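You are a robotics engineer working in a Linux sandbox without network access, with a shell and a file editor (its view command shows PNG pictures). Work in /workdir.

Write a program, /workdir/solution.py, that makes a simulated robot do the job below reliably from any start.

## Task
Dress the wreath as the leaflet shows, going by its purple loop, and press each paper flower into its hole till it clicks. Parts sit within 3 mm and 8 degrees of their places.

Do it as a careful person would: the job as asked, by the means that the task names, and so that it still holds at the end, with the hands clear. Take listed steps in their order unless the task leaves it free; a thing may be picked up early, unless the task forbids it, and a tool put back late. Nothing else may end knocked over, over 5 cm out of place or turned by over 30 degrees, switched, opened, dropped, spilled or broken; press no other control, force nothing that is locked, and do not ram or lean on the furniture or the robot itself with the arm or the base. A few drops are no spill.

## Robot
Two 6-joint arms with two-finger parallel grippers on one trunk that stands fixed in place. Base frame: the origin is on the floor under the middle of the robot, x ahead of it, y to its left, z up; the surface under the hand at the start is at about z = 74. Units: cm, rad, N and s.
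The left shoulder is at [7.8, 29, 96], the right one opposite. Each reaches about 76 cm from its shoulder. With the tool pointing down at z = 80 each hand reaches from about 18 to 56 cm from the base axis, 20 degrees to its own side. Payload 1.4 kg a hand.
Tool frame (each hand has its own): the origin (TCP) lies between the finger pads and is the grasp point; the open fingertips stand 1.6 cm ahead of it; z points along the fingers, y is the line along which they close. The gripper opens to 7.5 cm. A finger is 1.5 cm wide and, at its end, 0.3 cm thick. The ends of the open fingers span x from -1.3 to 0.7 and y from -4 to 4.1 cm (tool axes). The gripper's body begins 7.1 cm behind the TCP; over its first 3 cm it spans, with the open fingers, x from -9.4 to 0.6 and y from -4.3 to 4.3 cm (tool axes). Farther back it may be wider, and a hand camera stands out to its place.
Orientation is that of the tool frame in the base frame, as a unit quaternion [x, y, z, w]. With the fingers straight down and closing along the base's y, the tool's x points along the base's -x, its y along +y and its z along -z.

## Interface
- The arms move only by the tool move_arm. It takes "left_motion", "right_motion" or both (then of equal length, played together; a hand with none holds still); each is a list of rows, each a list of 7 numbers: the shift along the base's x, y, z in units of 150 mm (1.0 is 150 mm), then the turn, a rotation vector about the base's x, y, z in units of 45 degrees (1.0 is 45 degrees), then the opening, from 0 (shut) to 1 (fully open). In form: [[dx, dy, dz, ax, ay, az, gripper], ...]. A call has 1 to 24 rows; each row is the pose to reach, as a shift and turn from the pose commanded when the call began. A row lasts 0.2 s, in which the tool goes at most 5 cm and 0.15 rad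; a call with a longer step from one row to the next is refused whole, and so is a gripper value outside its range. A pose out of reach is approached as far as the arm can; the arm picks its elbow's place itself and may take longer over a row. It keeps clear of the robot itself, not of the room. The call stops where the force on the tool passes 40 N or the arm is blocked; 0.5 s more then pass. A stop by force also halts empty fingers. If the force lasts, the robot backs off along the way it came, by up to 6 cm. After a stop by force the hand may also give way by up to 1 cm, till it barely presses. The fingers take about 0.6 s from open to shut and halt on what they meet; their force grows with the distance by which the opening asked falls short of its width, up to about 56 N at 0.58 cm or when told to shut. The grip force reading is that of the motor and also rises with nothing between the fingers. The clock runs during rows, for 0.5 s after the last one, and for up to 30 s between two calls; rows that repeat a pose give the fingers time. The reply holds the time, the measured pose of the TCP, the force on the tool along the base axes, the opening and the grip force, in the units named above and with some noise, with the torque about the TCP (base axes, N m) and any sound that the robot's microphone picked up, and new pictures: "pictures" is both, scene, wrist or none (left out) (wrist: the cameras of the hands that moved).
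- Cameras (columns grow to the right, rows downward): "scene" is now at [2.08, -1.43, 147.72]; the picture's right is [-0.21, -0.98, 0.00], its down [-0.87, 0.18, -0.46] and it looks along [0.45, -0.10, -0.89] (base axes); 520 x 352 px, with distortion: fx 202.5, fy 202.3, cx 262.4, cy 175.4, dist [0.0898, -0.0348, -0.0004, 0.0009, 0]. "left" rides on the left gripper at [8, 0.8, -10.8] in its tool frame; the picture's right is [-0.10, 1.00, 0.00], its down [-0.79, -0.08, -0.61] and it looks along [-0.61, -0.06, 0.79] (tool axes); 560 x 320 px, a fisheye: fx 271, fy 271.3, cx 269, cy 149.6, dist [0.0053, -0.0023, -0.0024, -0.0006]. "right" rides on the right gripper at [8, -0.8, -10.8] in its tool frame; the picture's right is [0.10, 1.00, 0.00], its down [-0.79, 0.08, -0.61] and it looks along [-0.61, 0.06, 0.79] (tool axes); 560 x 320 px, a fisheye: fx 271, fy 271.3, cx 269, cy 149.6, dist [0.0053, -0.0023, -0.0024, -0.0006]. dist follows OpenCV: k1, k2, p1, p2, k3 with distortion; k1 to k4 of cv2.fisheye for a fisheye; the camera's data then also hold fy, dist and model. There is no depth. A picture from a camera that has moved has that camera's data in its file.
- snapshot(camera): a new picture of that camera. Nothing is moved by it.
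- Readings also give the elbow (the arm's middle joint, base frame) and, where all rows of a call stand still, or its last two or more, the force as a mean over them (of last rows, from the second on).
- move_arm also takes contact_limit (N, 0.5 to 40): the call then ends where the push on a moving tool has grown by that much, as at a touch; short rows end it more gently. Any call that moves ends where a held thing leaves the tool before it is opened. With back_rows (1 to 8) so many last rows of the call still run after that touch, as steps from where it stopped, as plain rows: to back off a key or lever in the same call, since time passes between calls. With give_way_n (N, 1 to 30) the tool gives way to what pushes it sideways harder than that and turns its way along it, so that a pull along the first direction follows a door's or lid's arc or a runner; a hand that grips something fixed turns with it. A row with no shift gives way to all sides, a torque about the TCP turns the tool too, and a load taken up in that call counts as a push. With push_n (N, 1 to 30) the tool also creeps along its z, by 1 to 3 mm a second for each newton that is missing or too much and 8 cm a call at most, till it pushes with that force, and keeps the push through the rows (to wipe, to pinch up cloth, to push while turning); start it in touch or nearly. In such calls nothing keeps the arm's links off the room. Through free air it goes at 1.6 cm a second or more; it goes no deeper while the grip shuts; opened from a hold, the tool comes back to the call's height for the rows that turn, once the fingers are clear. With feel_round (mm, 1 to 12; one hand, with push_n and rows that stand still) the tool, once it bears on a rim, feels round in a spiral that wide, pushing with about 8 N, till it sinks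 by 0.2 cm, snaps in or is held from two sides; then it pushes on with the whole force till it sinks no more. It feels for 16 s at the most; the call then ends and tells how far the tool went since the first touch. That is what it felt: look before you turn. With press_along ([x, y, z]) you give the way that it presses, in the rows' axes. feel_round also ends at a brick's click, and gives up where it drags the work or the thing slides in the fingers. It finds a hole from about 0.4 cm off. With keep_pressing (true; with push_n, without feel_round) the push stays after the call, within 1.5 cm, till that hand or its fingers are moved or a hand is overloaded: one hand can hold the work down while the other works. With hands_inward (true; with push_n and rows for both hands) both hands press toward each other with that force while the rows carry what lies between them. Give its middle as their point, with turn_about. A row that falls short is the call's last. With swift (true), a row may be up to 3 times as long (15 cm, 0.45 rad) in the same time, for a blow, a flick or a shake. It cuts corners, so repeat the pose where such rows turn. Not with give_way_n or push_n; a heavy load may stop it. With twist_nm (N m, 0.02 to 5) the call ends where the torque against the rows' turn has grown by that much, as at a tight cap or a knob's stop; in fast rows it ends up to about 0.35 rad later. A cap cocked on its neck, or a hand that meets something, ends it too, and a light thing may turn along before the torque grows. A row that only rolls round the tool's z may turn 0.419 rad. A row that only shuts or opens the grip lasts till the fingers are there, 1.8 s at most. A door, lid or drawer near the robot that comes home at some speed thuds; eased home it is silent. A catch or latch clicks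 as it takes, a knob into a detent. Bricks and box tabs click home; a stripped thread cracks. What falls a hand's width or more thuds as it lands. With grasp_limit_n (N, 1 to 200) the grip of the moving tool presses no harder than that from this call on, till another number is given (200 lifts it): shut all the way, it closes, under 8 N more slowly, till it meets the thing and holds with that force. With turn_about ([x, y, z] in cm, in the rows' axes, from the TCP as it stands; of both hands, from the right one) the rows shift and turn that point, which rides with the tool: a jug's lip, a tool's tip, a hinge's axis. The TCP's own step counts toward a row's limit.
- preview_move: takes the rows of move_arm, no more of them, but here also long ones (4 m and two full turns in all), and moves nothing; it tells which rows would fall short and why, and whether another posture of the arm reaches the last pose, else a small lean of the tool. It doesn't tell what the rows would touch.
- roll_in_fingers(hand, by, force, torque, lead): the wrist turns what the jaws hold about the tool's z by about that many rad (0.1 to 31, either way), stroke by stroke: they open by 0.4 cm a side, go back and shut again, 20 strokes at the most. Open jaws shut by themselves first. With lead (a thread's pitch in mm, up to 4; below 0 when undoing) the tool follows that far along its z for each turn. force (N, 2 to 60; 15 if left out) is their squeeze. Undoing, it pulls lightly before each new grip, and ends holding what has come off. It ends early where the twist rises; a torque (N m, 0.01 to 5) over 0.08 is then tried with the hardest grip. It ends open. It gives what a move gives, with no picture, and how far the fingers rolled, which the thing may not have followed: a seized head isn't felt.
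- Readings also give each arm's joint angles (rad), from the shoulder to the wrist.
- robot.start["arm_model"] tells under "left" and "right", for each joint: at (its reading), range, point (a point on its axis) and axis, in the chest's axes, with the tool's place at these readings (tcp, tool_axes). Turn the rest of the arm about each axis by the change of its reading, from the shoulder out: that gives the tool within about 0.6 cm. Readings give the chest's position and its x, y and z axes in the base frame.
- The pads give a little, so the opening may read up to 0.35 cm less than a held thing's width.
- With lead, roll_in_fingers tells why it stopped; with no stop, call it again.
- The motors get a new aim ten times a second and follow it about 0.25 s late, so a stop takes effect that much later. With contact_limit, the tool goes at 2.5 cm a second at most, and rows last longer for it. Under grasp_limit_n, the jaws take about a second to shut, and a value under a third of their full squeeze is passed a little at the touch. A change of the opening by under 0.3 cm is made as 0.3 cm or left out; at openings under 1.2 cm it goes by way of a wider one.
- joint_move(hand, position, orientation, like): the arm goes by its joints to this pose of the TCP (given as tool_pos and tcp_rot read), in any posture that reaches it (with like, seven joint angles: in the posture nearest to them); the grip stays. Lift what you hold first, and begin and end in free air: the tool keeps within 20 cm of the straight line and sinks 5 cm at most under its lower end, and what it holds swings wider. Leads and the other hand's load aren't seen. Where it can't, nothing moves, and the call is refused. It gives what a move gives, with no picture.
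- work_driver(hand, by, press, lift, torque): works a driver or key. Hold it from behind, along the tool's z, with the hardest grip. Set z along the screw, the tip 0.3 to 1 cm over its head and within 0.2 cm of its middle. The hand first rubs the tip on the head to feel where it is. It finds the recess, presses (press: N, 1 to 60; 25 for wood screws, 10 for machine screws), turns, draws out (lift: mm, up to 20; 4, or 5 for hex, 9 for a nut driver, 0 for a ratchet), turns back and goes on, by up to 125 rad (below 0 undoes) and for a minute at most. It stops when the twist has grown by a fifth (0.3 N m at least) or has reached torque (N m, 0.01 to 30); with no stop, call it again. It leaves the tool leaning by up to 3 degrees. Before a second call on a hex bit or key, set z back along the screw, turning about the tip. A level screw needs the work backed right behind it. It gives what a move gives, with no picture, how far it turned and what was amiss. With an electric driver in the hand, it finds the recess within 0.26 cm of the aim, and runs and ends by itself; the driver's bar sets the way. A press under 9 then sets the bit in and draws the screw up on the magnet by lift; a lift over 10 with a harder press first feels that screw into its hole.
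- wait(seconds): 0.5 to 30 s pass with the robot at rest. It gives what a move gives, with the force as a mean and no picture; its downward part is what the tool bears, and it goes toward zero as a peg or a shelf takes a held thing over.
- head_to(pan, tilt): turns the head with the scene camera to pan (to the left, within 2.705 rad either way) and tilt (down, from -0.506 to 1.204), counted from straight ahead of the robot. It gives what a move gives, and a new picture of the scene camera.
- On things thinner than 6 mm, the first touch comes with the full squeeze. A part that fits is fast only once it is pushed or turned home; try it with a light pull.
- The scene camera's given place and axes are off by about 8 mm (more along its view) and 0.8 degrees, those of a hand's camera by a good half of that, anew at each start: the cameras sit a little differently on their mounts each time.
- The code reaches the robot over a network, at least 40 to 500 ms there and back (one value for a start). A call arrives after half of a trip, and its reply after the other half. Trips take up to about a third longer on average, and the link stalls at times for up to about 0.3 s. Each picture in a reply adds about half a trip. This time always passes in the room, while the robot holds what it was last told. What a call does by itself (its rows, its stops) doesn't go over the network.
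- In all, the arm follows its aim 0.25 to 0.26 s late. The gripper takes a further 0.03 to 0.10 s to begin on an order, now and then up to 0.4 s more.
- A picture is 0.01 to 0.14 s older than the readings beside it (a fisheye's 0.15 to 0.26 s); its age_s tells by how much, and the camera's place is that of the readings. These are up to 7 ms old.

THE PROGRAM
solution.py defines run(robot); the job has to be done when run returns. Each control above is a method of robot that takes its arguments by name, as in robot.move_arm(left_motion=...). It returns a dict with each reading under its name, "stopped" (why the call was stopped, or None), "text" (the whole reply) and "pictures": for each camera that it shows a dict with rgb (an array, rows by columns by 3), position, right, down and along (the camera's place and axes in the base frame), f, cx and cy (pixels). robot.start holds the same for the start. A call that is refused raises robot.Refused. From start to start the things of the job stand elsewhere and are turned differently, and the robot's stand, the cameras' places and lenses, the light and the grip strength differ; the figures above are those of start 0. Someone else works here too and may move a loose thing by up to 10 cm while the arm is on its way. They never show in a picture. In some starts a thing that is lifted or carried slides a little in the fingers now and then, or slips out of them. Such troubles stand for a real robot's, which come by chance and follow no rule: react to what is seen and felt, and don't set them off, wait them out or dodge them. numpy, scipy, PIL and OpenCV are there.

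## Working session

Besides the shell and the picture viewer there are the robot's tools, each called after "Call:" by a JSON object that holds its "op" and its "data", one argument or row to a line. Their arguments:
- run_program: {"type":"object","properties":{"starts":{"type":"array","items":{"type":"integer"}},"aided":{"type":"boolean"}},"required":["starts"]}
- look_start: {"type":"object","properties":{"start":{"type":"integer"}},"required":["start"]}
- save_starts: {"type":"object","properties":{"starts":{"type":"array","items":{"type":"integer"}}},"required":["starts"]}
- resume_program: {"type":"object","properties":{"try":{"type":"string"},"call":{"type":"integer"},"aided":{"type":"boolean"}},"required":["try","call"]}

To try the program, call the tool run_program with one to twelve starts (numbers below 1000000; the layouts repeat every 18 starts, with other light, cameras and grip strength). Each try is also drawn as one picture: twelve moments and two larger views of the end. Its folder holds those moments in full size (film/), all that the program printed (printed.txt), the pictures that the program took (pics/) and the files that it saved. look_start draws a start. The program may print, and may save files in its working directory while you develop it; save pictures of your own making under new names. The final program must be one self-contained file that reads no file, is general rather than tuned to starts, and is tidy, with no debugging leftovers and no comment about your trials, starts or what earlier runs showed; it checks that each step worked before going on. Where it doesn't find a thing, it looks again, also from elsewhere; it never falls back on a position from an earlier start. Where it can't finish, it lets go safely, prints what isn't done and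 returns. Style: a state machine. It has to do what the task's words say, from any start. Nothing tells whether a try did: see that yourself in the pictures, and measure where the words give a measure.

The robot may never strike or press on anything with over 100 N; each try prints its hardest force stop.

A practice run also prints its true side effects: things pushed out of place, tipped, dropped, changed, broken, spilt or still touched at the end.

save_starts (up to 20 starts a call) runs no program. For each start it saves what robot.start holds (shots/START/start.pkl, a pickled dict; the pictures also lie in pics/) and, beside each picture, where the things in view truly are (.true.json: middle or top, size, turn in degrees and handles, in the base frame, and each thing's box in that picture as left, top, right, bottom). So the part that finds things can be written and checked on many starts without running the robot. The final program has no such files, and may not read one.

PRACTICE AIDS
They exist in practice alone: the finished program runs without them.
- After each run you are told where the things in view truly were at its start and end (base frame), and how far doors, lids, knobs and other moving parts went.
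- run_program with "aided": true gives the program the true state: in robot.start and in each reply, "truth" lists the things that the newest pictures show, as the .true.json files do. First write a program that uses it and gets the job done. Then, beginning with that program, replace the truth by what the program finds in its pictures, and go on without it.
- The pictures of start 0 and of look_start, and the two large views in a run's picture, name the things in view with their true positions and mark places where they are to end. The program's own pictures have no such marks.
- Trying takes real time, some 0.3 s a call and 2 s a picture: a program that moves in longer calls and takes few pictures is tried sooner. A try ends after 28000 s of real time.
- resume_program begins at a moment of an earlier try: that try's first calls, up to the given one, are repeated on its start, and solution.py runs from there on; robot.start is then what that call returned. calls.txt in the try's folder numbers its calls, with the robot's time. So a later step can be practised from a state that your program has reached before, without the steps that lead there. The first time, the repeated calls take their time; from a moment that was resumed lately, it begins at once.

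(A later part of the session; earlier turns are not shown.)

```bash
cd /workdir; cat runs/013_start0/notes.txt | cut -c1-230
```

```text
0: PREPARE clock 0.0 left  hole None cpu 0
24:    calib left 7 [ 37.81 -12.59   0.02] 1.16 [-0.    0.17  0.01  3.46 -1.22 -2.46] [-0.18 -0.14 -0.13] [ 1.12 -0.54 -0.57]
41:    calib right 7 [ 37.99 -11.9    0.03] 1.03 [ 0.03  0.01  0.38 -0.75  2.18 -1.08] [-0.24 -0.15  0.98] [-0.3   0.58  0.21]
43:    pattern True ring [ 37.92 -12.26   0.03] shift [ 0.9  -1.22  0.  ] boxes [[ 75.05  -9.18   1.56  25.76  13.66 108.  ]
 [ 80.88  34.12   1.57  14.38   7.88  84.  ]
 [ 82.9  -57.99   0.85   3.99   7.8   84.  ]]
43: SURVEY clock 85.5 left  hole None cpu 5
44:    seated 0 missing 0 ring [ 37.94 -12.29   0.03] boards [ 37.25  16.25   0.    37.46 -42.63   0.01]
44:    ghost white [ 50.8 -11.5  76.8] ? tries 0
44: INSPECT clock 85.5 right red [ 24.2 -54.5  76.8] ? tries 0 hole None cpu 5
48:    fit t 63 [ 23.77 -54.58  75.89] shifts [0.28 0.15] like 1.02
48:    locate True 2 red [ 23.7 -54.6  75.8] t63 az53 tries 0.25 centre [ 23.1 -55.5  75.2] truth rose  [23.9, -55.2, 75.2] t63
48: PLAN clock 95.2 right red [ 23.7 -54.6  75.8] t63 az53 tries 0.25 hole None cpu 7
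48:    grasp left cost 83.98 head/lean/side [63, -43, -22] [5.14 0.53 1.21] slant 25 skew -18 gap -1.73 12
48:    grasp right cost 1.13 head/lean/side [62, -29, 6] [ 5.99 -0.21  0.78] slant 33 skew -5 gap 0.63 14
48: TAKE clock 95.2 right red [ 23.7 -54.6  75.8] t63 az53 tries 0.25 hole None cpu 8
51:    fit t 63 [ 23.84 -54.56  75.89] shifts [0.27 0.14 0.24] like 1.02
51:    locate True 3 red [ 23.9 -54.5  75.7] t63 az54 tries 0.25 centre [ 23.3 -55.4  75.1] truth rose  [23.9, -55.2, 75.2] t63
51:    grasp right cost 1.26 head/lean/side [62, -28, 3] [ 5.81 -0.1   0.8 ] slant 34 skew -6 gap 0.55 9
55: CARRY clock 116.4 right red [ 23.9 -54.5  75.7] t63 az54 tries 0.25 hole None cpu 11
56:    peg moved [ 0.04 -0.05  0.02] clarity 0.54
56:    hold waist [ 0.06 -0.    1.03] slant 34 skew -6 tip [2.07 0.36 4.  ] -> waist [0.1  0.   1.05] slant 34 skew -7 tip [2.12 0.46 4.  ] o 3.6 tilt 63 [ 23.5 -55.6  82.1] truth rose  [24.1, -55.4, 82.3] t63
56: APPROACH clock 116.4 right red [ 23.9 -54.5  75.7] t63 az54 tries 0.25 hole 3 cpu 11
58:    peg moved [0.04 0.02 0.01] clarity 0.72
58:    hold waist [0.1  0.   1.05] slant 34 skew -7 tip [2.12 0.46 4.  ] -> waist [0.12 0.01 1.06] slant 35 skew -10 tip [2.13 0.61 3.98] o 3.6 tilt 2 [ 39.5 -23.   83.8] truth rose  [39.1, -23.2, 84.3] t1
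58: THREAD clock 122.4 right red [ 23.9 -54.5  75.7] t63 az54 tries 0.25 hole 3 cpu 12
60:    eyelets [0.04 0.14 0.  ] ring [ 37.82 -12.18   0.03] moved [-0.13  0.11  0.  ] true [ 38.2  -11.93   0.03]
60:    peg moved [-0.   -0.04  0.  ] clarity 0.72
60:    probe [ 0. -0.]
64:    land 4 [-1.5  1. ]
64:    land 0 [-1.5 -0.6]
65:    stroke stop-aim [-0.34 -0.11 -0.49] tilt 3 F [-2.9, -1.7, 3.7]
67:    peg shows True tip z -0.6 truth rose  [39.4, -22.8, 78.2] t17 rest z 78.25
70:    eyelets [0.01 0.07 0.  ] ring [ 37.9  -12.11   0.03] moved [ 0.09  0.08 -0.  ] true [ 38.2  -11.93   0.03]
70:    peg moved [ 0.02  0.12 -0.01] clarity 0.55
70:    probe [ 0.32 -0.  ]
72:    land 2 [-0.6  1.5]
72:    land 0 [-0.2  0.6]
73:    stroke stop-aim [-0.41 -0.12 -0.65] tilt 3 F [-4.1, -1.5, 3.5]
75:    peg shows True tip z -0.92 truth rose  [39.0, -22.9, 78.0] t27 rest z 78.25
78:    eyelets [0.02 0.14 0.  ] ring [ 37.88 -12.21   0.03] moved [-0.02 -0.11  0.  ] true [ 38.2  -11.93   0.03]
78:    peg moved [-0.19  0.14 -0.1 ] clarity 0.48
78:    probe [ 0.44 -0.  ]
79:    land 1 [-0.2  0.8]
83:    land 4 [-0.3  1.3]
84:    stroke stop-aim [-0.42 -0.06 -0.71] tilt 4 F [-2.4, -0.2, 1.4]
86:    peg shows True tip z -1.14 truth rose  [38.8, -23.0, 77.8] t38 rest z 78.25
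89:    eyelets [0.05 0.09 0.  ] ring [ 37.85 -12.18   0.03] moved [-0.04  0.04 -0.  ] true [ 38.2  -11.93   0.03]
89:    peg moved [ 0.01  0.13 -0.01] clarity 0.45
89:    probe [ 0.52 -0.  ]
91:    land 2 [-1.1  0.3]
91:    land 0 [-0.3 -0.8]
92:    stroke stop-aim [-0.52 -0.23 -0.83] tilt 3 F [-2.9, -0.7, 3.0]
94:    peg shows True tip z -1.25 truth rose  [38.2, -23.2, 77.7] t41 rest z 78.25
97:    eyelets [0.07 0.15 0.  ] ring [ 37.76 -12.24   0.03] moved [-0.09 -0.07 -0.  ] true [ 38.2  -11.93   0.03]
97:    peg moved [-0.08  0.06 -0.04] clarity 0.45
97:    probe [ 0.6 -0. ]
98:    land 1 [-0.8 -0. ]
98:    land 0 [0.3 0.3]
99:    stroke stop-aim [-0.48 -0.17 -0.77] tilt 2 F [-3.0, -0.9, 2.4]
101:    peg shows True tip z -1.29 truth rose  [38.3, -23.2, 77.7] t43 rest z 78.25
104:    eyelets [0.06 0.08 0.  ] ring [ 37.83 -12.14   0.03] moved [ 0.07  0.1  -0.  ] true [ 38.2  -11.93   0.03]
104:    peg moved [0.27 0.13 0.09] clarity 0.45
104:    probe [ 0.64 -0.  ]
111:    land 7 [6.4 2. ]
112:    land 1 [0.4 0.3]
113:    stroke stop-aim [-0.5  -0.21 -0.81] tilt 3 F [-3.8, -1.3, 2.1]
115:    peg shows True tip z -1.39 truth rose  [38.4, -23.1, 77.8] t44 rest z 78.25
118:    eyelets [0.06 0.12 0.  ] ring [ 37.79 -12.21   0.03] moved [-0.04 -0.06  0.  ] true [ 38.2  -11.93   0.03]
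118:    peg moved [-0.26 -0.08 -0.1 ] clarity 0.4
118:    probe [ 0.68 -0.  ]
123:    land 5 [-1.5  1.9]
125:    land 2 [ 0.1 -1.4]
126:    stroke stop-aim [-0.39 -0.2  -0.6 ] tilt 3 F [-2.0, -0.5, 3.2]
128:    peg shows True tip z -1.27 truth rose  [38.1, -23.1, 77.6] t45 rest z 78.25
130: LAY_DOWN clock 234.6 right red [ 23.9 -54.5  75.7] t63 az54 tries 0.25 hole 3 cpu 15
130:    lay 0.79 [ 38.24 -39.55  78.01] tilt 64 az 70
134: SURVEY clock 246.6 right red [ 38.2 -39.5  77.9] t63 az70 tries 1.75 hole 3 cpu 17
136:    seated 0 missing 0 ring [ 37.96 -12.31   0.03] boards [ 37.46 -42.64   0.01  37.25  16.25   0.  ]
136:    ghost white [ 51.  -11.5  76.8] ? tries 0
136: INSPECT clock 251.5 right yellow [20.   8.2 76.8] ? tries 0 hole 3 cpu 18
141:    fit t 8 [20.18  8.9  77.19] shifts [0.98 0.68] like 0.92
141:    locate True 2 yellow [20.1  9.2 77. ] t0 az-180 tries 0.25 centre [20.1  9.2 76. ] truth chrys [20.1, 8.4, 76.2] t0
141: PLAN clock 266.1 right yellow [20.1  9.2 77. ] t0 az-180 tries 0.25 hole 3 cpu 21
141:    grasp left cost 3.64 head/lean/side [-144, 38, -17] [ 5.61 -0.25  0.75] slant 38 skew -17 gap 0.7 15
141:    grasp right cost 2.03 head/lean/side [165, 38, 5] [6.36 0.13 0.56] slant 38 skew 5 gap 1.19 2
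141: TAKE clock 266.1 right yellow [20.1  9.2 77. ] t0 az-180 tries 0.25 hole 3 cpu 22
144:    fit t 9 [20.19  8.87 77.34] shifts [1.13 0.94 1.03] like 0.92
144:    locate True 3 yellow [19.6  8.9 77. ] t0 az0 tries 0.25 centre [19.6  8.9 76.1] truth chrys [20.1, 8.4, 76.2] t0
144:    grasp right cost 2.7 head/lean/side [166, 38, 5] [5.82 0.07 0.71] slant 38 skew 5 gap 1.01 2
146:    !! move_arm  ["right hand out of reach, approached as far as the arm can: row 7 (row 7: the arm would meet the robot's body; short by 0.3 cm and 0.0 rad)"]
149: SURVEY clock 286.0 right yellow [19.6  8.9 77. ] ? tries 1.25 hole 3 cpu 25
152:    seated 0 missing 0 ring [ 37.93 -12.3    0.03] boards [ 37.25  16.25   0.    37.46 -42.64   0.01]
152:    ghost white [ 51.  -11.2  76.8] ? tries 0
152: INSPECT clock 294.0 right yellow [20.   8.2 76.8] ? tries 1.25 hole 3 cpu 26
157:    fit t 6 [20.23  8.86 77.26] shifts [1.16 0.87] like 0.92
157:    locate True 2 yellow [20.1  9.2 77. ] t0 az0 tries 1.5 centre [20.1  9.2 76. ] truth chrys [20.1, 8.4, 76.2] t0
157: PLAN clock 308.0 right yellow [20.1  9.2 77. ] t0 az0 tries 1.5 hole 3 cpu 29
157:    grasp left cost 3.53 head/lean/side [-144, 38, -17] [ 5.42 -0.06  0.81] slant 38 skew -17 gap 0.78 14
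157:    grasp right cost 2.88 head/lean/side [140, 38, 10] [5.1  0.02 0.84] slant 38 skew 10 gap 0.7 1
157: TAKE clock 308.0 right yellow [20.1  9.2 77. ] t0 az0 tries 1.5 hole 3 cpu 30
159:    fit t 12 [20.21  8.79 77.39] shifts [1.25 0.89 1.13] like 0.91
159:    locate False 3 yellow [20.1  9.2 77. ] t0 az0 tries 1.5 centre [20.1  9.2 76. ] truth chrys [20.1, 8.4, 76.2] t0
159: SURVEY clock 316.4 right yellow [20.1  9.2 77. ] ? tries 2.0 hole 3 cpu 33
162:    seated 0 missing 0 ring [ 37.94 -12.32   0.03] boards [ 37.45 -42.63   0.01  37.25  16.25   0.  ]
162:    ghost white [ 51.  -11.2  76.8] ? tries 0
162: INSPECT clock 325.0 right blue [ 53.2 -48.   76.8] ? tries 0 hole 3 cpu 34
166:    fit t 7 [ 51.81 -47.35  77.48] shifts [0.37 0.1 ] like 1.02
166:    locate True 2 blue [ 51.8 -47.3  77.5] t0 az0 tries 0.25 centre [ 51.8 -47.3  76.5] truth hydra [52.2, -47.0, 76.6] t0
166: PLAN clock 334.5 right blue [ 51.8 -47.3  77.5] t0 az0 tries 0.25 hole 3 cpu 36
166:    grasp left cost 83.36 head/lean/side [-59, 60, -1] [5.01 0.   0.9 ] slant 60 skew -1 gap -0.2 34
166:    grasp right cost 0.32 head/lean/side [-30, 32, 1] [ 7.49 -0.02  0.62] slant 32 skew 1 gap 1.44 14
166: TAKE clock 334.5 right blue [ 51.8 -47.3  77.5] t0 az0 tries 0.25 hole 3 cpu 36
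168:    fit t 4 [ 51.81 -47.34  77.54] shifts [0.37 0.06 0.08] like 1.02
168:    locate True 3 blue [ 51.8 -47.4  77.6] t0 az0 tries 0.25 centre [ 51.8 -47.4  76.6] truth hydra [52.2, -47.0, 76.6] t0
168:    grasp right cost 0.3 head/lean/side [-44, 32, 1] [ 7.5  -0.02  0.61] slant 32 skew 1 gap 1.55 15
172: CARRY clock 352.1 right blue [ 51.8 -47.4  77.6] t0 az0 tries 0.25 hole 3 cpu 38
173:    peg moved [ 0.09 -0.07  0.04] clarity 0.35
173:    hold waist [-0.34 -0.    0.67] slant 32 skew 1 tip [ 1.55 -0.06  3.73] -> waist [-0.13  0.    0.8 ] slant 32 skew 5 tip [ 1.75 -0.32  3.85] o 4.32 tilt 4 [ 52.3 -47.2  83.6] truth hydra [52.6, -46.9, 83.7] t3
173: APPROACH clock 352.1 right blue [ 51.8 -47.4  77.6] t0 az0 tries 0.25 hole 4 cpu 38
175:    peg moved [0.02 0.03 0.01] clarity 0.66
175:    hold waist [-0.13  0.    0.8 ] slant 32 skew 5 tip [ 1.75 -0.32  3.85] -> waist [-0.17  0.    0.78] slant 33 skew 8 tip [ 1.75 -0.48  3.79] o 4.32 tilt 3 [ 35.  -22.8  84. ] truth hydra [35.1, -23.0, 84.2] t1
175: THREAD clock 356.2 right blue [ 51.8 -47.4  77.6] t0 az0 tries 0.25 hole 4 cpu 38
177:    eyelets [-0.01  0.04  0.  ] ring [ 37.94 -12.07   0.03] moved [-0.01  0.25 -0.  ] true [ 38.2  -11.93   0.03]
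177:    peg moved [-0.04  0.1  -0.02] clarity 0.78
177:    probe [ 0. -0.]
183:    land 6 [0.2 1.1]
188:    land 5 [ 0.6 -0.4]
189:    stroke stop-aim [ 0.04  0.04 -0.48] tilt 3 F [-3.2, 0.3, 2.4]
191:    peg shows False tip z -1.21 truth hydra [35.2, -22.5, 77.3] t4 rest z 78.5
191: PRESS clock 383.7 right blue [ 51.8 -47.4  77.6] t0 az0 tries 0.25 hole 4 cpu 38
193:    !! move_arm  ['heard: snap']
196: SURVEY clock 392.7 right blue [ 51.8 -47.4  77.6] t0 az0 tries 0.25 hole 4 cpu 38
198:    seated 1 missing 0 ring [ 37.97 -12.3    0.03] boards [ 37.46 -42.64   0.01  37.25  16.25   0.  ]
198:    ghost white [ 50.8 -11.5  76.8] ? tries 0
198: INSPECT clock 396.4 right white [ 50.8 -11.5  76.8] ? tries 0 hole 4 cpu 39
201:    locate False 1 white [ 50.8 -11.5  76.8] ? tries 0.25 centre [ 50.8 -11.5  76.8] truth hydra [35.0, -22.4, 77.1] t0
201: SURVEY clock 404.4 right white [ 50.8 -11.5  76.8] ? tries 0.25 hole 4 cpu 40
203:    seated 1 missing 0 ring [ 37.99 -12.29   0.03] boards [ 37.25  16.26   0.    37.46 -42.63   0.01]
203:    ghost white [ 50.8 -11.5  76.8] ? tries 0
203: INSPECT clock 410.7 right white [ 50.8 -11.5  76.8] ? tries 0 hole 4 cpu 41
206:    locate False 1 white [ 50.8 -11.5  76.8] ? tries 0.25 centre [ 50.8 -11.5  76.8] truth hydra [35.0, -22.4, 77.1] t0
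206: SURVEY clock 418.6 right white [ 50.8 -11.5  76.8] ? tries 0.25 hole 4 cpu 41
209:    seated 1 missing 1 ring [ 37.95 -12.3    0.03] boards [ 37.25  16.25   0.    37.46 -42.62   0.01]
209: SWEEP clock 425.7 right white [ 50.8 -11.5  76.8] ? tries 0.25 hole 4 cpu 42
213: SURVEY clock 438.8 right white [ 50.8 -11.5  76.8] ? tries 0.25 hole 4 cpu 43
214:    seated 1 missing 0 ring [ 37.96 -12.29   0.03] boards [ 37.46 -42.63   0.01  37.25  16.25   0.  ]
214:    ghost white [38.8 18.8 76.8] ? tries 0
214: INSPECT clock 438.8 left red [21.  22.2 76.8] ? tries 0 hole 4 cpu 44
218:    fit t 101 [21.02 21.84 75.74] shifts [0.86 0.6 ] like 0.99
218:    locate True 2 red [20.9 21.9 75.6] t101 az166 tries 0.25 centre [22.  21.6 75.9] truth rose  [22.4, 22.1, 76.2] t102
218: PLAN clock 449.9 left red [20.9 21.9 75.6] t101 az166 tries 0.25 hole 4 cpu 46
218:    grasp left cost 10.89 head/lean/side [-18, -23, -1] [ 6.84 -0.07  1.01] slant -124 skew -4 gap 0.4 19
218:    grasp right cost 9.9 head/lean/side [-20, -14, 6] [ 7.36 -0.04  0.93] slant -114 skew -8 gap 0.54 14
218: TAKE clock 449.9 left red [20.9 21.9 75.6] t101 az166 tries 0.25 hole 4 cpu 47
220:    fit t 101 [21.12 21.73 75.88] shifts [0.99 0.77 0.79] like 1.0
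220:    locate True 3 red [21.3 21.6 75.6] t101 az166 tries 0.25 centre [22.5 21.3 75.8] truth rose  [22.4, 22.1, 76.2] t102
220:    grasp left cost 10.88 head/lean/side [-19, -23, -5] [6.97 0.02 0.99] slant -124 skew -4 gap 0.45 19
224: CARRY clock 471.9 left red [21.3 21.6 75.6] t101 az166 tries 0.25 hole 4 cpu 49
226: SURVEY clock 475.6 left red [21.3 21.6 75.6] t101 az166 tries 0.25 hole 4 cpu 49
228:    seated 1 missing 0 ring [ 37.97 -12.31   0.03] boards [ 37.45 -42.63   0.01  37.25  16.25   0.  ]
228:    ghost white [38.8 18.8 76.8] ? tries 0
228: INSPECT clock 479.3 left red [21.  21.5 76.8] ? tries 0 hole 4 cpu 50
232:    fit t 103 [20.83 21.05 75.72] shifts [0.76 0.58] like 0.98
232:    locate True 2 red [20.7 21.1 75.6] t101 az165 tries 0.25 centre [21.9 20.8 75.9] truth rose  [22.3, 21.3, 76.2] t103
232: PLAN clock 488.6 left red [20.7 21.1 75.6] t101 az165 tries 0.25 hole 4 cpu 51
232:    grasp left cost 11.1 head/lean/side [-20, -18, 4] [ 6.43 -0.01  1.08] slant -119 skew -6 gap 0.46 19
232:    grasp right cost 9.81 head/lean/side [-21, -14, 4] [ 6.4  -0.05  0.91] slant -114 skew -7 gap 0.66 14
232: TAKE clock 488.6 left red [20.7 21.1 75.6] t101 az165 tries 0.25 hole 4 cpu 52
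234:    fit t 103 [20.96 20.93 75.92] shifts [0.93 0.78 0.69] like 0.99
234:    locate True 3 red [21.1 20.8 75.6] t101 az167 tries 0.25 centre [22.3 20.6 75.9] truth rose  [22.3, 21.3, 76.2] t103
234:    grasp left cost 11.19 head/lean/side [-22, -21, -2] [6.04 0.08 0.99] slant -123 skew -8 gap 0.5 19
238: CARRY clock 507.1 left red [21.1 20.8 75.6] t101 az167 tries 0.25 hole 4 cpu 53
239:    peg moved [ 0.07 -0.34  0.05] clarity 0.39
239:    hold waist [-0.6  -0.    1.66] slant -123 skew -9 tip [-3.57  0.54 -0.31] -> waist [-0.93 -0.01  1.48] slant -123 skew 7 tip [-3.94 -0.48 -0.44] o 3.52 tilt 100 [22.7 20.9 82.9] truth rose  [22.8, 21.6, 83.0] t104
239: LAY_DOWN clock 507.1 left red [21.1 20.8 75.6] t101 az167 tries 0.25 hole 9 cpu 53
239:    lay 3.87 [30.58 41.56 75.98] tilt 83 az -96
243: SURVEY clock 520.1 left red [30.6 41.6 76. ] t83 az-96 tries 0.5 hole 9 cpu 55
245:    seated 1 missing 0 ring [ 37.96 -12.28   0.03] boards [ 37.46 -42.63   0.01  37.25  16.25   0.  ]
245:    ghost white [38.8 18.8 76.8] ? tries 0
245: END seated 1 clock 522.7
```

```bash
cd /workdir; for s in 3 7; do echo ==== $s; grep -v -e 'land ' -e 'ghost' -e 'eyelets' -e '  fit t' -e 'probe' runs/013_start$s/notes.txt | cut -c1-200 | sed 's/ tries [0-9.]*//; s/ cpu.*//'; done
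```

```text
==== 3
0: PREPARE clock 0.0 left  hole None
23:    calib left 7 [42.38  6.81  0.  ] 0.91 [-0.02 -0.44  1.31  0.29 -1.58  0.4 ] [ 0.1  -0.42  0.3 ] [ 0.51 -0.63  0.03]
41:    calib right 7 [42.52  7.04 -0.  ] 0.96 [ 0.03  0.01 -0.14  0.12  2.63 -1.43] [ 0.46 -0.08 -0.65] [-0.28  0.73 -0.17]
43:    pattern True ring [42.41  6.95 -0.  ] shift [-0.04  0.73  0.  ] boxes [[ 81.13   0.42   0.02  12.9   25.03 108.  ]
 [ 85.38  53.5    1.57  14.5    7.88  84.  ]
 [ 88.4  -37.2    1.11   4.02   7.16  84.  ]]
43: SURVEY clock 87.0 left  hole None
44:    seated 0 missing 0 ring [42.43  6.87 -0.  ] boards [ 41.28 -20.52   0.06  42.25  36.25   0.  ]
44: INSPECT clock 87.0 left pink [26.  30.  76.8] ? hole None
48:    locate True 2 pink [25.5 29.1 77.6] t0 az180 centre [25.5 29.1 76.6] truth peony [25.5, 29.3, 76.5] t0
48: PLAN clock 99.5 left pink [25.5 29.1 77.6] t0 az180 hole None
48:    grasp left cost 0.39 head/lean/side [77, 32, 1] [7.38 0.02 0.63] slant 32 skew 1 gap 1.04 14
48:    grasp right cost 0.45 head/lean/side [70, 34, 1] [ 7.38 -0.05  0.62] slant 34 skew 1 gap 1.36 15
48: TAKE clock 99.5 left pink [25.5 29.1 77.6] t0 az180 hole None
50:    locate True 3 pink [25.4 29.1 77.6] t0 az180 centre [25.4 29.1 76.6] truth peony [25.5, 29.3, 76.5] t0
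50:    grasp left cost 0.38 head/lean/side [77, 32, 0] [7.5  0.01 0.62] slant 32 skew 0 gap 1.03 14
54: CARRY clock 117.7 left pink [25.4 29.1 77.6] t0 az180 hole None
55:    peg moved [-0.04  0.   -0.02] clarity 0.61
55:    hold waist [-0.15 -0.    0.64] slant 32 skew 1 tip [ 1.7  -0.03  3.62] -> waist [-0.15  0.    0.69] slant 32 skew 3 tip [ 1.69 -0.18  3.66] o 4.62 tilt 2 [25.  29.2 83.7] truth peony [25.1, 29.
55: APPROACH clock 117.7 left pink [25.4 29.1 77.6] t0 az180 hole 10
57:    peg moved [0.14 0.21 0.07] clarity 0.77
57:    hold waist [-0.15  0.    0.69] slant 32 skew 3 tip [ 1.69 -0.18  3.66] -> waist [ 0.11 -0.    0.79] slant 32 skew 0 tip [1.95 0.02 3.76] o 4.55 tilt 3 [39.  17.2 83.7] truth peony [39.0, 17.5, 
57: THREAD clock 124.2 left pink [25.4 29.1 77.6] t0 az180 hole 10
59:    peg moved [-0.07  0.   -0.03] clarity 0.68
63:    stroke stop-aim [-0.18  0.06 -0.28] tilt 3 F [-5.7, 0.6, 4.7]
67:    peg moved [0.23 0.12 0.1 ] clarity 0.57
75:    stroke stop-aim [-0.35  0.06 -0.57] tilt 3 F [-2.4, 1.0, 3.3]
77:    peg shows True tip z -0.87 truth peony [38.8, 17.4, 78.2] t25 rest z 78.4
80:    peg moved [-0.24  0.09 -0.1 ] clarity 0.54
89:    stroke stop-aim [-0.37  0.07 -0.65] tilt 3 F [-2.5, 1.4, 2.6]
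91:    peg shows True tip z -0.89 truth peony [38.6, 17.5, 78.1] t31 rest z 78.4
94:    peg moved [-0.04  0.01 -0.02] clarity 0.51
100:    stroke stop-aim [-0.36  0.05 -0.7 ] tilt 2 F [-2.8, 0.5, 2.0]
102:    peg shows True tip z -1.02 truth peony [38.7, 17.4, 78.0] t36 rest z 78.4
105:    peg moved [-0.07  0.05 -0.03] clarity 0.53
110:    stroke stop-aim [-0.48  0.1  -0.8 ] tilt 3 F [-3.4, 1.3, 2.3]
112:    peg shows True tip z -1.09 truth peony [38.4, 17.5, 77.9] t40 rest z 78.4
115:    peg moved [-0.07 -0.01 -0.03] clarity 0.5
119:    stroke stop-aim [-0.37  0.12 -0.62] tilt 2 F [-2.9, 0.5, 1.9]
121:    peg shows True tip z -1.07 truth peony [38.4, 17.6, 77.9] t40 rest z 78.4
124:    peg moved [ 0.06 -0.02  0.03] clarity 0.5
128:    stroke stop-aim [-0.46  0.07 -0.75] tilt 2 F [-4.7, 1.0, 1.7]
130:    peg shows True tip z -1.25 truth peony [38.4, 17.5, 77.8] t44 rest z 78.4
132: LAY_DOWN clock 249.2 left pink [25.4 29.1 77.6] t0 az180 hole 10
132:    lay 0.72 [41.45 33.28 78.28] tilt 56 az 45
136: SURVEY clock 262.9 left pink [41.5 33.3 78.2] t56 az45 hole 10
138:    seated 0 missing 0 ring [42.43  6.85  0.  ] boards [ 41.27 -20.5    0.06  42.25  36.25  -0.  ]
138: INSPECT clock 266.1 left red [26.  40.2 76.8] ? hole 10
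142:    locate True 2 red [25.8 41.  75.7] t63 az63 centre [25.3 40.  75.1] truth rose  [25.6, 40.1, 75.2] t63
142: PLAN clock 274.8 left red [25.8 41.  75.7] t63 az63 hole 10
142:    grasp left cost 3.04 head/lean/side [41, -25, -18] [ 4.95 -0.03  1.03] slant 32 skew 10 gap 0.17 14
142:    grasp right cost 20.93 head/lean/side [93, 57, -23] [5.   0.36 1.25] slant 129 skew -36 gap -0.34 34
142: TAKE clock 274.8 left red [25.8 41.  75.7] t63 az63 hole 10
144:    locate True 3 red [25.8 40.9 75.7] t63 az63 centre [25.3 39.9 75.1] truth rose  [25.6, 40.1, 75.2] t63
144:    grasp left cost 3.13 head/lean/side [44, -25, -19] [ 4.64 -0.03  1.01] slant 33 skew 8 gap 0.13 14
148: CARRY clock 291.8 left red [25.8 40.9 75.7] t63 az63 hole 10
149:    peg moved [-0.17 -0.22 -0.09] clarity 0.46
149:    hold waist [-0.31 -0.    0.91] slant 32 skew 8 tip [ 1.6  -0.5   3.92] -> waist [-0.36 -0.01  0.96] slant 32 skew 14 tip [ 1.52 -0.87  3.91] o 3.55 tilt 65 [25.6 40.3 82.1] truth rose  [25.7, 
149: APPROACH clock 291.8 left red [25.8 40.9 75.7] t63 az63 hole 14
151:    peg moved [-0.08  0.15 -0.02] clarity 0.52
151:    hold waist [-0.36 -0.01  0.96] slant 32 skew 14 tip [ 1.52 -0.87  3.91] -> waist [-0.35  0.    1.03] slant 32 skew 10 tip [ 1.56 -0.6   4.03] o 3.55 tilt 4 [53.   9.1 83.9] truth rose  [52.7, 
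151: THREAD clock 298.2 left red [25.8 40.9 75.7] t63 az63 hole 14
153:    peg moved [0.05 0.   0.02] clarity 0.59
160:    stroke stop-aim [-0.13 -0.01 -0.43] tilt 2 F [-3.8, 2.1, 3.1]
164:    peg moved [ 0.03 -0.09  0.01] clarity 0.59
173:    stroke stop-aim [-0.21 -0.01 -0.47] tilt 1 F [-5.9, 2.7, 3.6]
175:    peg shows False tip z -1.22 truth rose  [53.1, 9.3, 77.4] t2 rest z 78.25
175: PRESS clock 340.4 left red [25.8 40.9 75.7] t63 az63 hole 14
177:    !! move_arm  ['heard: snap']
180: SURVEY clock 350.4 left red [25.8 40.9 75.7] t63 az63 hole 14
182:    seated 1 missing 0 ring [42.25  6.74  0.01] boards [ 42.25  36.25  -0.    41.28 -20.5    0.06]
182: INSPECT clock 355.4 right white [ 27.5 -34.5  76.8] ? hole 14
186:    locate True 2 white [ 27.3 -34.8  75.7] t63 az-83 centre [ 27.1 -33.7  75.1] truth rose  [27.4, -33.5, 75.2] t63
186: PLAN clock 365.3 right white [ 27.3 -34.8  75.7] t63 az-83 hole 14
186:    grasp left cost 9.39 head/lean/side [-88, 45, 10] [ 5.76 -0.14  0.83] slant 109 skew 9 gap 0.02 34
186:    grasp right cost 0.6 head/lean/side [-83, -31, 0] [5.97 0.04 0.65] slant 32 skew 0 gap 0.69 14
186: TAKE clock 365.3 right white [ 27.3 -34.8  75.7] t63 az-83 hole 14
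188:    locate True 3 white [ 27.3 -34.9  75.7] t63 az-83 centre [ 27.2 -33.8  75.1] truth rose  [27.4, -33.5, 75.2] t63
188:    grasp right cost 0.57 head/lean/side [-84, -31, 0] [6.61 0.02 0.71] slant 32 skew 1 gap 0.7 1
192: CARRY clock 383.5 right white [ 27.3 -34.9  75.7] t63 az-83 hole 14
193:    peg moved [-0.08  0.28 -0.06] clarity 0.78
193:    hold waist [-0.12  0.    0.68] slant 32 skew 1 tip [ 1.79 -0.05  3.74] -> waist [-0.19  0.    0.7 ] slant 32 skew -6 tip [1.7  0.39 3.74] o 3.55 tilt 63 [ 27.5 -34.2  82. ] truth rose  [27.8, 
193: APPROACH clock 383.5 right white [ 27.3 -34.9  75.7] t63 az-83 hole 2
195:    peg moved [ 0.07 -0.02  0.03] clarity 0.77
195:    hold waist [-0.19  0.    0.7 ] slant 32 skew -6 tip [1.7  0.39 3.74] -> waist [-0.14  0.    0.63] slant 31 skew -6 tip [1.72 0.38 3.69] o 3.55 tilt 0 [47.4 -2.5 83.9] truth rose  [47.4, -2.3, 
195: THREAD clock 390.6 right white [ 27.3 -34.9  75.7] t63 az-83 hole 2
197:    peg moved [-0.02 -0.06 -0.  ] clarity 0.8
200:    stroke stop-aim [-0.11 -0.03 -0.27] tilt 2 F [-6.7, -5.1, 4.4]
204:    peg moved [0.15 0.01 0.07] clarity 0.8
211:    stroke stop-aim [-0.17 -0.14 -0.45] tilt 2 F [-5.1, -4.3, 4.1]
213:    peg shows True tip z -0.62 truth rose  [47.8, -2.4, 78.2] t12 rest z 78.25
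216:    peg moved [0.05 0.04 0.02] clarity 0.81
230:    stroke stop-aim [-0.2  -0.17 -0.55] tilt 2 F [-3.0, -2.3, 2.4]
232:    peg shows True tip z -0.72 truth rose  [47.8, -2.5, 78.2] t15 rest z 78.25
235:    peg moved [ 0.03 -0.    0.01] clarity 0.76
242:    stroke stop-aim [-0.24 -0.15 -0.63] tilt 2 F [-4.2, -2.7, 1.8]
244:    peg shows True tip z -0.7 truth rose  [47.5, -2.4, 78.2] t16 rest z 78.25
247:    peg moved [-0.01 -0.   -0.  ] clarity 0.74
256:    stroke stop-aim [-0.18 -0.16 -0.66] tilt 1 F [-6.0, -4.5, 2.5]
258:    peg shows True tip z -0.64 truth rose  [47.5, -2.4, 78.2] t16 rest z 78.25
261:    peg moved [-0.01 -0.   -0.  ] clarity 0.72
263:    stroke stop-aim [-0.16 -0.13 -0.45] tilt 1 F [-3.2, -2.4, 1.9]
265:    peg shows True tip z -0.76 truth rose  [47.6, -2.4, 78.2] t17 rest z 78.25
268:    peg moved [ 0.02 -0.    0.01] clarity 0.72
277:    stroke stop-aim [-0.16 -0.15 -0.66] tilt 1 F [-4.3, -3.1, 3.2]
279:    peg shows True tip z -0.75 truth rose  [47.8, -2.3, 78.1] t19 rest z 78.25
281: LAY_DOWN clock 536.6 right white [ 27.3 -34.9  75.7] t63 az-83 hole 2
281:    lay 0.9 [ 46.59 -17.91  78.  ] tilt 63 az -76
285: SURVEY clock 552.0 right white [ 46.6 -17.9  77.9] t63 az-76 hole 2
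287:    seated 1 missing 0 ring [42.21  6.75 -0.  ] boards [ 42.25  36.24   0.    41.34 -20.5    0.05]
287: END seated 1 clock 556.1
==== 7
0: PREPARE clock 0.0 left  hole None
24:    calib left 6 [ 45.96 -18.21   0.04] 1.01 [ 0.02  0.64 -0.51 -0.64  1.67 -0.39] [ 0.21 -0.15 -0.4 ] [-0.34  0.6  -0.26]
41:    calib right 7 [ 46.56 -17.95   0.07] 1.27 [-0.02 -0.21  1.18 -1.02 -1.01  1.73] [-0.01  0.34 -0.09] [ 0.2  -0.33  0.55]
43:    pattern True ring [ 46.25 -18.01   0.07] shift [ 0.21 -0.59  0.  ] boxes [[ 86.   -17.88   1.57  19.38  11.75 108.  ]
 [ 90.12  27.5    1.57  13.75   7.88  84.  ]
 [ 91.48 -62.38   0.89   3.93   7.79  84.  ]
 [ 81.25   5.79   0.11   7.65   3.82  84.  ]
 [ 94.25   7.62   1.57   3.12   3.75  84.  ]]
43: SURVEY clock 92.3 left  hole None
44:    seated 0 missing 0 ring [ 46.25 -18.01   0.07] boards [ 45.79 -46.37  -0.01  47.5   10.75  -0.  ]
44: INSPECT clock 92.3 right red [29.5  2.5 76.8] ? hole None
48:    locate True 2 red [29.2  3.3 75.7] t63 az5 centre [28.1  3.2 75.1] truth rose  [28.8, 2.5, 75.2] t63
48: PLAN clock 108.3 right red [29.2  3.3 75.7] t63 az5 hole None
48:    grasp left cost 0.88 head/lean/side [8, -26, 3] [ 6.38 -0.04  0.73] slant 37 skew -2 gap 0.61 14
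48:    grasp right cost 1.22 head/lean/side [1, -25, 6] [ 7.02 -0.11  0.74] slant 38 skew 6 gap 0.4 14
48: TAKE clock 108.3 right red [29.2  3.3 75.7] t63 az5 hole None
50:    locate True 3 red [29.5  2.9 75.7] t63 az5 centre [28.4  2.8 75.1] truth rose  [28.8, 2.5, 75.2] t63
50:    grasp right cost 1.32 head/lean/side [2, -25, 7] [ 6.76 -0.03  0.8 ] slant 38 skew 5 gap 0.36 14
54: CARRY clock 129.1 right red [29.5  2.9 75.7] t63 az5 hole None
55:    peg moved [ 0.04 -0.17  0.01] clarity 0.31
55:    hold waist [-0.07  0.    1.19] slant 38 skew 5 tip [ 2.13 -0.31  4.02] -> waist [ 0.07 -0.02  1.3 ] slant 38 skew 18 tip [ 2.16 -1.16  4.  ] o 3.5 tilt 63 [28.4  2.5 82. ] truth rose  [28.8, 2.
55: APPROACH clock 129.1 right red [29.5  2.9 75.7] t63 az5 hole 3
57:    peg moved [0.13 0.   0.05] clarity 0.48
57:    hold waist [ 0.07 -0.02  1.3 ] slant 38 skew 18 tip [ 2.16 -1.16  4.  ] -> waist [ 0.15 -0.    1.37] slant 38 skew 21 tip [ 2.22 -1.28  4.03] o 3.5 tilt 2 [ 48.  -28.6  83.4] truth rose  [47.4,
57: THREAD clock 135.9 right red [29.5  2.9 75.7] t63 az5 hole 3
59:    peg moved [-0.11  0.02 -0.04] clarity 0.7
71:    stroke stop-aim [-0.13 -0.04 -0.35] tilt 1 F [-2.6, 0.9, 4.4]
75:    peg moved [ 0.1  -0.03  0.04] clarity 0.71
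78:    stroke stop-aim [-0.23  0.   -0.51] tilt 2 F [-4.1, 1.1, 2.9]
80:    peg shows True tip z -0.57 truth rose  [48.1, -28.9, 78.2] t10 rest z 78.25
83:    peg moved [ 0.05 -0.02  0.02] clarity 0.65
90:    stroke stop-aim [-0.26  0.   -0.58] tilt 2 F [-3.8, -0.2, 3.7]
92:    peg shows True tip z -0.72 truth rose  [48.2, -28.9, 78.1] t17 rest z 78.25
95:    peg moved [-0.28 -0.1  -0.12] clarity 0.55
100:    stroke stop-aim [-0.24  0.04 -0.51] tilt 2 F [-4.5, 0.7, 4.6]
102:    peg shows True tip z -0.61 truth rose  [48.2, -28.8, 78.0] t25 rest z 78.25
105:    peg moved [-0.05 -0.18 -0.03] clarity 0.52
110:    stroke stop-aim [-0.33 -0.01 -0.67] tilt 3 F [-4.0, -0.1, 4.0]
112:    peg shows True tip z -0.86 truth rose  [47.8, -28.8, 77.9] t32 rest z 78.25
115:    peg moved [-0.08 -0.12 -0.04] clarity 0.52
123:    stroke stop-aim [-0.25  0.05 -0.5 ] tilt 2 F [-3.3, 0.1, 2.3]
124:    !! move_arm stopped in row 6 (right hand): the held thing left the tool; the commanded pose is now the measured one ['stopped in row 6 (right hand): the held thing left the tool; the commanded
126:    peg shows False tip z -1.31 truth rose  [46.9, -28.7, 77.1] t63 rest z 78.25
126: PRESS clock 260.0 right red [29.5  2.9 75.7] t63 az5 hole 3
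129:    !! move_arm stopped in row 5 (right hand): the arm was blocked; the commanded pose is now the measured one ['stops so far: 1', 'stopped in row 5 (right hand): the arm was blocked; the commande
130:    !! joint_move  ['stops so far: 1']
131:    !! move_arm  ['stops so far: 1']
132:    !! move_arm  ['stops so far: 1']
133:    !! move_arm  ['stops so far: 1']
134:    !! move_arm  ['stops so far: 1']
135:    !! move_arm  ['stops so far: 1']
136:    !! move_arm stopped in row 5 (right hand): the arm was blocked; the commanded pose is now the measured one ['stops so far: 2', 'stopped in row 5 (right hand): the arm was blocked; the commande
137:    !! joint_move  ['stops so far: 2']
138:    !! move_arm  ['stops so far: 2']
139:    !! move_arm  ['stops so far: 2']
140:    !! move_arm  ['stops so far: 2']
141:    !! move_arm  ['stops so far: 2']
142:    !! move_arm  ['stops so far: 2']
143:    !! move_arm stopped in row 5 (right hand): the arm was blocked; the commanded pose is now the measured one ['stops so far: 3', 'stopped in row 5 (right hand): the arm was blocked; the commande
144:    !! joint_move  ['stops so far: 3']
145:    !! move_arm  ['stops so far: 3']
146:    !! move_arm  ['stops so far: 3']
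147:    !! move_arm stopped in row 1 (right hand): the held thing left the tool; the commanded pose is now the measured one ['stops so far: 3', 'stopped in row 1 (right hand): the held thing left the 
148:    !! joint_move  ['stops so far: 3']
149:    !! move_arm  ['stops so far: 3']
150:    !! move_arm  ['stops so far: 3']
150: SURVEY clock 307.6 right red [ 48.6 -28.7  78.1] t0 az0 hole 3
151:    !! move_arm  ['stops so far: 3']
152:    seated 0 missing 0 ring [ 46.2  -18.06   0.08] boards [ 47.49  10.75  -0.    45.79 -46.37  -0.01]
152: INSPECT clock 311.3 right yellow [ 41.  -40.5  76.8] ? hole 3
153:    !! move_arm  ['stops so far: 3']
155:    !! move_arm  ['stops so far: 3']
156:    locate False 2 yellow [ 40.8 -40.5  76.8] ? centre [ 40.8 -40.5  76.8] truth chrys [40.6, -40.3, 77.0] t4
156: SURVEY clock 321.3 right yellow [ 40.8 -40.5  76.8] ? hole 3
157:    !! move_arm  ['stops so far: 3']
158:    seated 0 missing 0 ring [ 46.21 -18.02   0.08] boards [ 47.5   10.75  -0.    45.79 -46.37  -0.01]
158: INSPECT clock 325.8 right yellow [ 41.  -40.5  76.8] ? hole 3
159:    !! move_arm  ['stops so far: 3']
161:    !! move_arm  ['stops so far: 3']
162:    locate True 2 yellow [ 40.8 -40.9  77.3] t0 az0 centre [ 40.8 -40.9  76.3] truth chrys [40.6, -40.3, 77.0] t4
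162: PLAN clock 335.9 right yellow [ 40.8 -40.9  77.3] t0 az0 hole 3
162:    grasp left cost 51.23 head/lean/side [-52, 59, -13] [7.21 0.28 1.22] slant 59 skew -13 gap 0.01 34
162:    grasp right cost 0.98 head/lean/side [29, 32, -6] [7.5  0.02 0.72] slant 32 skew -6 gap 0.48 13
162: TAKE clock 335.9 right yellow [ 40.8 -40.9  77.3] t0 az0 hole 3
163:    !! move_arm  ['stops so far: 3']
164:    locate True 3 yellow [ 41.4 -39.9  77.1] t0 az180 centre [ 41.4 -39.9  76.2] truth chrys [40.6, -40.3, 77.0] t4
164:    grasp right cost 1.11 head/lean/side [42, 32, -7] [7.5  0.03 0.75] slant 32 skew -7 gap 0.39 13
165:    !! move_arm  ['stops so far: 3']
166:    !! move_arm  ['stops so far: 3']
167:    !! move_arm  ['stops so far: 3']
168:    !! move_arm  ['stops so far: 3']
169:    !! move_arm  ['stops so far: 3']
169: SURVEY clock 361.5 right yellow [ 41.4 -39.9  77.1] ? hole 3
170:    !! move_arm  ['stops so far: 3']
171:    seated 0 missing 0 ring [ 46.15 -18.03   0.08] boards [ 47.5   10.75  -0.    45.79 -46.38  -0.01]
171: INSPECT clock 365.9 right yellow [ 43.  -34.8  76.8] ? hole 3
172:    !! move_arm  ['stops so far: 3']
174:    !! move_arm  ['stops so far: 3']
175:    locate True 2 yellow [ 44.2 -34.9  74.8] t114 az146 centre [ 44.9 -35.4  75.1] truth chrys [44.2, -35.7, 76.0] t114
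175: PLAN clock 376.4 right yellow [ 44.2 -34.9  74.8] t114 az146 hole 3
175:    grasp left cost 58.57 head/lean/side [-68, 58, 21] [ 4.51 -0.44  1.01] slant -47 skew -38 gap -1.7 34
175:    grasp right cost 15.73 head/lean/side [-88, 27, 1] [ 7.17 -0.08  1.16] slant -99 skew -48 gap 0.05 13
175: TAKE clock 376.4 right yellow [ 44.2 -34.9  74.8] t114 az146 hole 3
176:    !! move_arm  ['stops so far: 3']
177:    locate True 3 yellow [ 43.8 -35.4  75.7] t114 az137 centre [ 44.4 -36.   76.1] truth chrys [44.2, -35.7, 76.0] t114
177:    grasp right cost 10.52 head/lean/side [-74, 35, -4] [5.17 0.22 0.63] slant -84 skew -26 gap 0.06 2
178:    !! move_arm  ['stops so far: 3']
179:    !! move_arm  ['stops so far: 3']
180:    !! move_arm  ['stops so far: 3']
181:    !! move_arm  ['stops so far: 3']
181: CARRY clock 398.0 right yellow [ 43.8 -35.4  75.7] t114 az137 hole 3
182:    peg moved [0.08 0.28 0.02] clarity 0.38
182:    hold waist [-0.01  0.    0.74] slant -84 skew -26 tip [-2.82  1.39  1.05] -> waist [-0.24  0.07  0.68] slant -83 skew -31 tip [-2.91  1.71  1.01] o 3.53 tilt 112 [ 44.4 -36.1  83.1] truth chry
182: LAY_DOWN clock 398.0 right yellow [ 43.8 -35.4  75.7] t114 az137 hole 5
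182:    lay 1.2 [ 42.31 -44.43  78.28] tilt 59 az -88
183:    !! move_arm  ['stops so far: 3']
184:    !! move_arm  ['stops so far: 3']
185:    !! move_arm  ['stops so far: 3']
186:    !! move_arm  ['stops so far: 3']
186: SURVEY clock 412.7 right yellow [ 42.3 -44.4  78. ] t59 az-88 hole 5
187:    !! move_arm  ['stops so far: 3']
188:    seated 0 missing 0 ring [ 46.18 -18.05   0.08] boards [ 47.5   10.75  -0.    45.79 -46.37  -0.01]
188: PLAN clock 417.4 right yellow [ 42.3 -44.4  78. ] t59 az-88 hole 5
188:    grasp left cost 73.08 head/lean/side [-79, 60, 23] [4.76 0.15 0.9 ] slant 118 skew 5 gap -1.22 34
188:    grasp right cost 0.76 head/lean/side [-88, -27, 0] [7.25 0.08 0.62] slant 32 skew 0 gap 0.77 14
188: INSPECT clock 417.4 right yellow [ 42.3 -44.4  78. ] t59 az-88 hole 5
189:    !! move_arm  ['stops so far: 3']
191:    !! move_arm  ['stops so far: 3']
192:    locate True 2 yellow [ 43.  -44.1  77.7] t59 az-59 centre [ 42.6 -43.4  77.2] truth chrys [42.9, -42.9, 77.6] t52
192: PLAN clock 427.6 right yellow [ 43.  -44.1  77.7] t59 az-59 hole 5
192:    grasp left cost 74.54 head/lean/side [-59, 60, -10] [ 6.22 -0.07  0.87] slant 120 skew -5 gap -1.21 34
192:    grasp right cost 2.15 head/lean/side [-71, -21, 2] [6.54 0.14 0.68] slant 38 skew 11 gap 0.38 14
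192: TAKE clock 427.6 right yellow [ 43.  -44.1  77.7] t59 az-59 hole 5
193:    !! move_arm  ['stops so far: 3']
194:    locate False 3 yellow [ 43.  -44.1  77.7] t59 az-59 centre [ 42.6 -43.4  77.2] truth chrys [42.9, -42.9, 77.6] t52
194: SURVEY clock 433.0 right yellow [ 43.  -44.1  77.7] ? hole 5
195:    !! move_arm  ['stops so far: 3']
196:    seated 0 missing 0 ring [ 46.22 -18.08   0.08] boards [ 47.5   10.75  -0.    45.79 -46.37  -0.01]
196: INSPECT clock 437.4 right yellow [ 43.8 -44.   76.8] ? hole 5
197:    !! move_arm  ['stops so far: 3']
199:    !! move_arm  ['stops so far: 3']
200:    locate True 2 yellow [ 43.3 -44.2  77.7] t59 az-64 centre [ 43.  -43.5  77.2] truth chrys [42.9, -42.9, 77.6] t52
200: PLAN clock 448.8 right yellow [ 43.3 -44.2  77.7] t59 az-64 hole 5
200:    grasp left cost 75.17 head/lean/side [-63, 60, 0] [4.97 0.01 0.9 ] slant 119 skew -1 gap -1.89 34
200:    grasp right cost 1.84 head/lean/side [-71, -21, 3] [7.47 0.01 0.81] slant 38 skew 8 gap 0.42 14
200: TAKE clock 448.8 right yellow [ 43.3 -44.2  77.7] t59 az-64 hole 5
201:    !! move_arm  ['stops so far: 3']
202:    locate True 3 yellow [ 43.  -43.4  77.8] t59 az-64 centre [ 42.7 -42.7  77.3] truth chrys [42.9, -42.9, 77.6] t52
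202:    grasp right cost 1.6 head/lean/side [-69, -21, 3] [6.59 0.01 0.74] slant 38 skew 6 gap 0.49 14
203:    !! move_arm  ['stops so far: 3']
204:    !! move_arm  ['stops so far: 3']
205:    !! move_arm  ['stops so far: 3']
206:    !! move_arm  ['stops so far: 3']
206: CARRY clock 468.4 right yellow [ 43.  -43.4  77.8] t59 az-64 hole 5
207:    peg moved [-0.57 -0.34 -0.27] clarity 0.37
207:    hold waist [0.12 0.   0.83] slant 38 skew 6 tip [ 2.05 -0.32  3.3 ] -> waist [-0.37 -0.03  0.63] slant 37 skew 18 tip [ 1.42 -1.01  3.02] o 3.58 tilt 59 [ 42.6 -43.3  84.2] truth chrys [42.6, 
207: APPROACH clock 468.4 right yellow [ 43.  -43.4  77.8] t59 az-64 hole 0
208:    !! move_arm  ['stops so far: 3']
209:    peg moved [0. 0. 0.] clarity 0.29
209:    hold waist [-0.37 -0.03  0.63] slant 37 skew 18 tip [ 1.42 -1.01  3.02] -> waist [-0.03  0.    0.84] slant 34 skew 20 tip [ 1.63 -1.08  3.3 ] o 3.58 tilt 3 [ 56.7 -19.3  83. ] truth chrys [56.
209: THREAD clock 475.0 right yellow [ 43.  -43.4  77.8] t59 az-64 hole 0
210:    !! move_arm  ['stops so far: 3']
211:    peg moved [-0.1  -0.14 -0.05] clarity 0.52
212:    !! move_arm  ['stops so far: 3']
213:    !! move_arm  ['stops so far: 3']
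214:    !! move_arm  ['stops so far: 3']
215:    !! move_arm  ['stops so far: 3']
215:    stroke stop-aim [-0.28 -0.03 -0.59] tilt 3 F [-3.9, -0.4, 3.2]
216:    !! move_arm  ['stops so far: 3']
217:    peg shows True tip z -0.59 truth chrys [56.3, -19.7, 78.1] t9 rest z 78.1
218:    !! move_arm  ['stops so far: 3']
219:    !! move_arm  ['stops so far: 3']
220:    peg moved [-0.06  0.01 -0.03] clarity 0.54
221:    !! move_arm  ['stops so far: 3']
222:    !! move_arm  ['stops so far: 3']
223:    !! move_arm  ['stops so far: 3']
224:    !! move_arm  ['stops so far: 3']
225:    !! move_arm  ['stops so far: 3']
226:    !! move_arm  ['stops so far: 3']
227:    !! move_arm  ['stops so far: 3']
228:    !! move_arm  ['stops so far: 3']
229:    !! move_arm  ['stops so far: 3']
230:    !! move_arm  ['stops so far: 3']
230:    stroke stop-aim [-0.27  0.01 -0.54] tilt 1 F [-4.8, -0.5, 3.6]
231:    !! move_arm  ['stops so far: 3']
232:    peg shows True tip z -0.56 truth chrys [56.7, -19.7, 78.1] t7 rest z 78.1
233:    !! move_arm  ['stops so far: 3']
234:    !! move_arm  ['stops so far: 3']
235:    peg moved [-0.06  0.05 -0.03] clarity 0.54
236:    !! move_arm  ['stops so far: 3']
237:    !! move_arm  ['stops so far: 3']
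238:    !! move_arm  ['stops so far: 3']
239:    !! move_arm  ['stops so far: 3']
240:    !! move_arm  ['stops so far: 3']
241:    !! move_arm  ['stops so far: 3']
242:    !! move_arm  ['stops so far: 3']
243:    !! move_arm  ['stops so far: 3']
244:    !! move_arm  ['stops so far: 3']
244:    stroke stop-aim [-0.15 -0.09 -0.42] tilt 1 F [-2.2, -0.4, 2.9]
245:    !! move_arm  ['stops so far: 3']
246:    peg shows False tip z -1.14 truth chrys [57.1, -19.6, 77.3] t8 rest z 78.1
246: PRESS clock 542.5 right yellow [ 43.  -43.4  77.8] t59 az-64 hole 0
247:    !! move_arm  ['stops so far: 3']
248:    !! move_arm stopped in row 5 (right hand): the arm was blocked (hand on something outside); the commanded pose is now the measured one ['stops so far: 4', 'stopped in row 5 (right hand): the a
249:    !! joint_move  ['stops so far: 4']
250:    !! move_arm stopped in row 8 (right hand): the arm was blocked (hand on something outside); the commanded pose is now the measured one ['stops so far: 5', 'stopped in row 8 (right hand): the a
251:    !! joint_move  ['stops so far: 5']
252:    !! move_arm  ['stops so far: 5']
253:    !! move_arm  ['stops so far: 5']
254:    !! move_arm  ['stops so far: 5']
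255:    !! move_arm  ['stops so far: 5']
256:    !! move_arm stopped in row 5 (right hand): the arm was blocked (hand on something outside); the commanded pose is now the measured one ['stops so far: 6', 'stopped in row 5 (right hand): the a
257:    !! joint_move  ['stops so far: 6']
258:    !! move_arm stopped in row 8 (right hand): the arm was blocked (hand on something outside); the commanded pose is now the measured one ['stops so far: 7', 'stopped in row 8 (right hand): the a
259:    !! joint_move  ['stops so far: 7']
260:    !! move_arm  ['stops so far: 7']
261:    !! move_arm  ['stops so far: 7']
262:    !! move_arm  ['stops so far: 7']
263:    !! move_arm  ['stops so far: 7']
264:    !! move_arm stopped in row 5 (right hand): the arm was blocked (hand on something outside); the commanded pose is now the measured one ['stops so far: 8', 'stopped in row 5 (right hand): the a
265:    !! joint_move  ['stops so far: 8']
266:    !! move_arm stopped in row 8 (right hand): the arm was blocked (hand on something outside); the commanded pose is now the measured one ['stops so far: 9', 'stopped in row 8 (right hand): the a
267:    !! joint_move  ['stops so far: 9']
268:    !! move_arm  ['stops so far: 9']
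269:    !! move_arm  ['stops so far: 9']
270:    !! move_arm  ['stops so far: 9']
271:    !! move_arm  ['stops so far: 9']
272:    !! move_arm  ['stops so far: 9']
272: SURVEY clock 596.3 right yellow [ 57.1 -19.4  77.6] t0 az0 hole 0
273:    !! move_arm  ['stops so far: 9']
274:    seated 0 missing 0 ring [ 46.01 -17.75   0.07] boards [ 47.5   10.75  -0.    45.79 -46.38  -0.01]
274: END seated 0 clock 601.0
```

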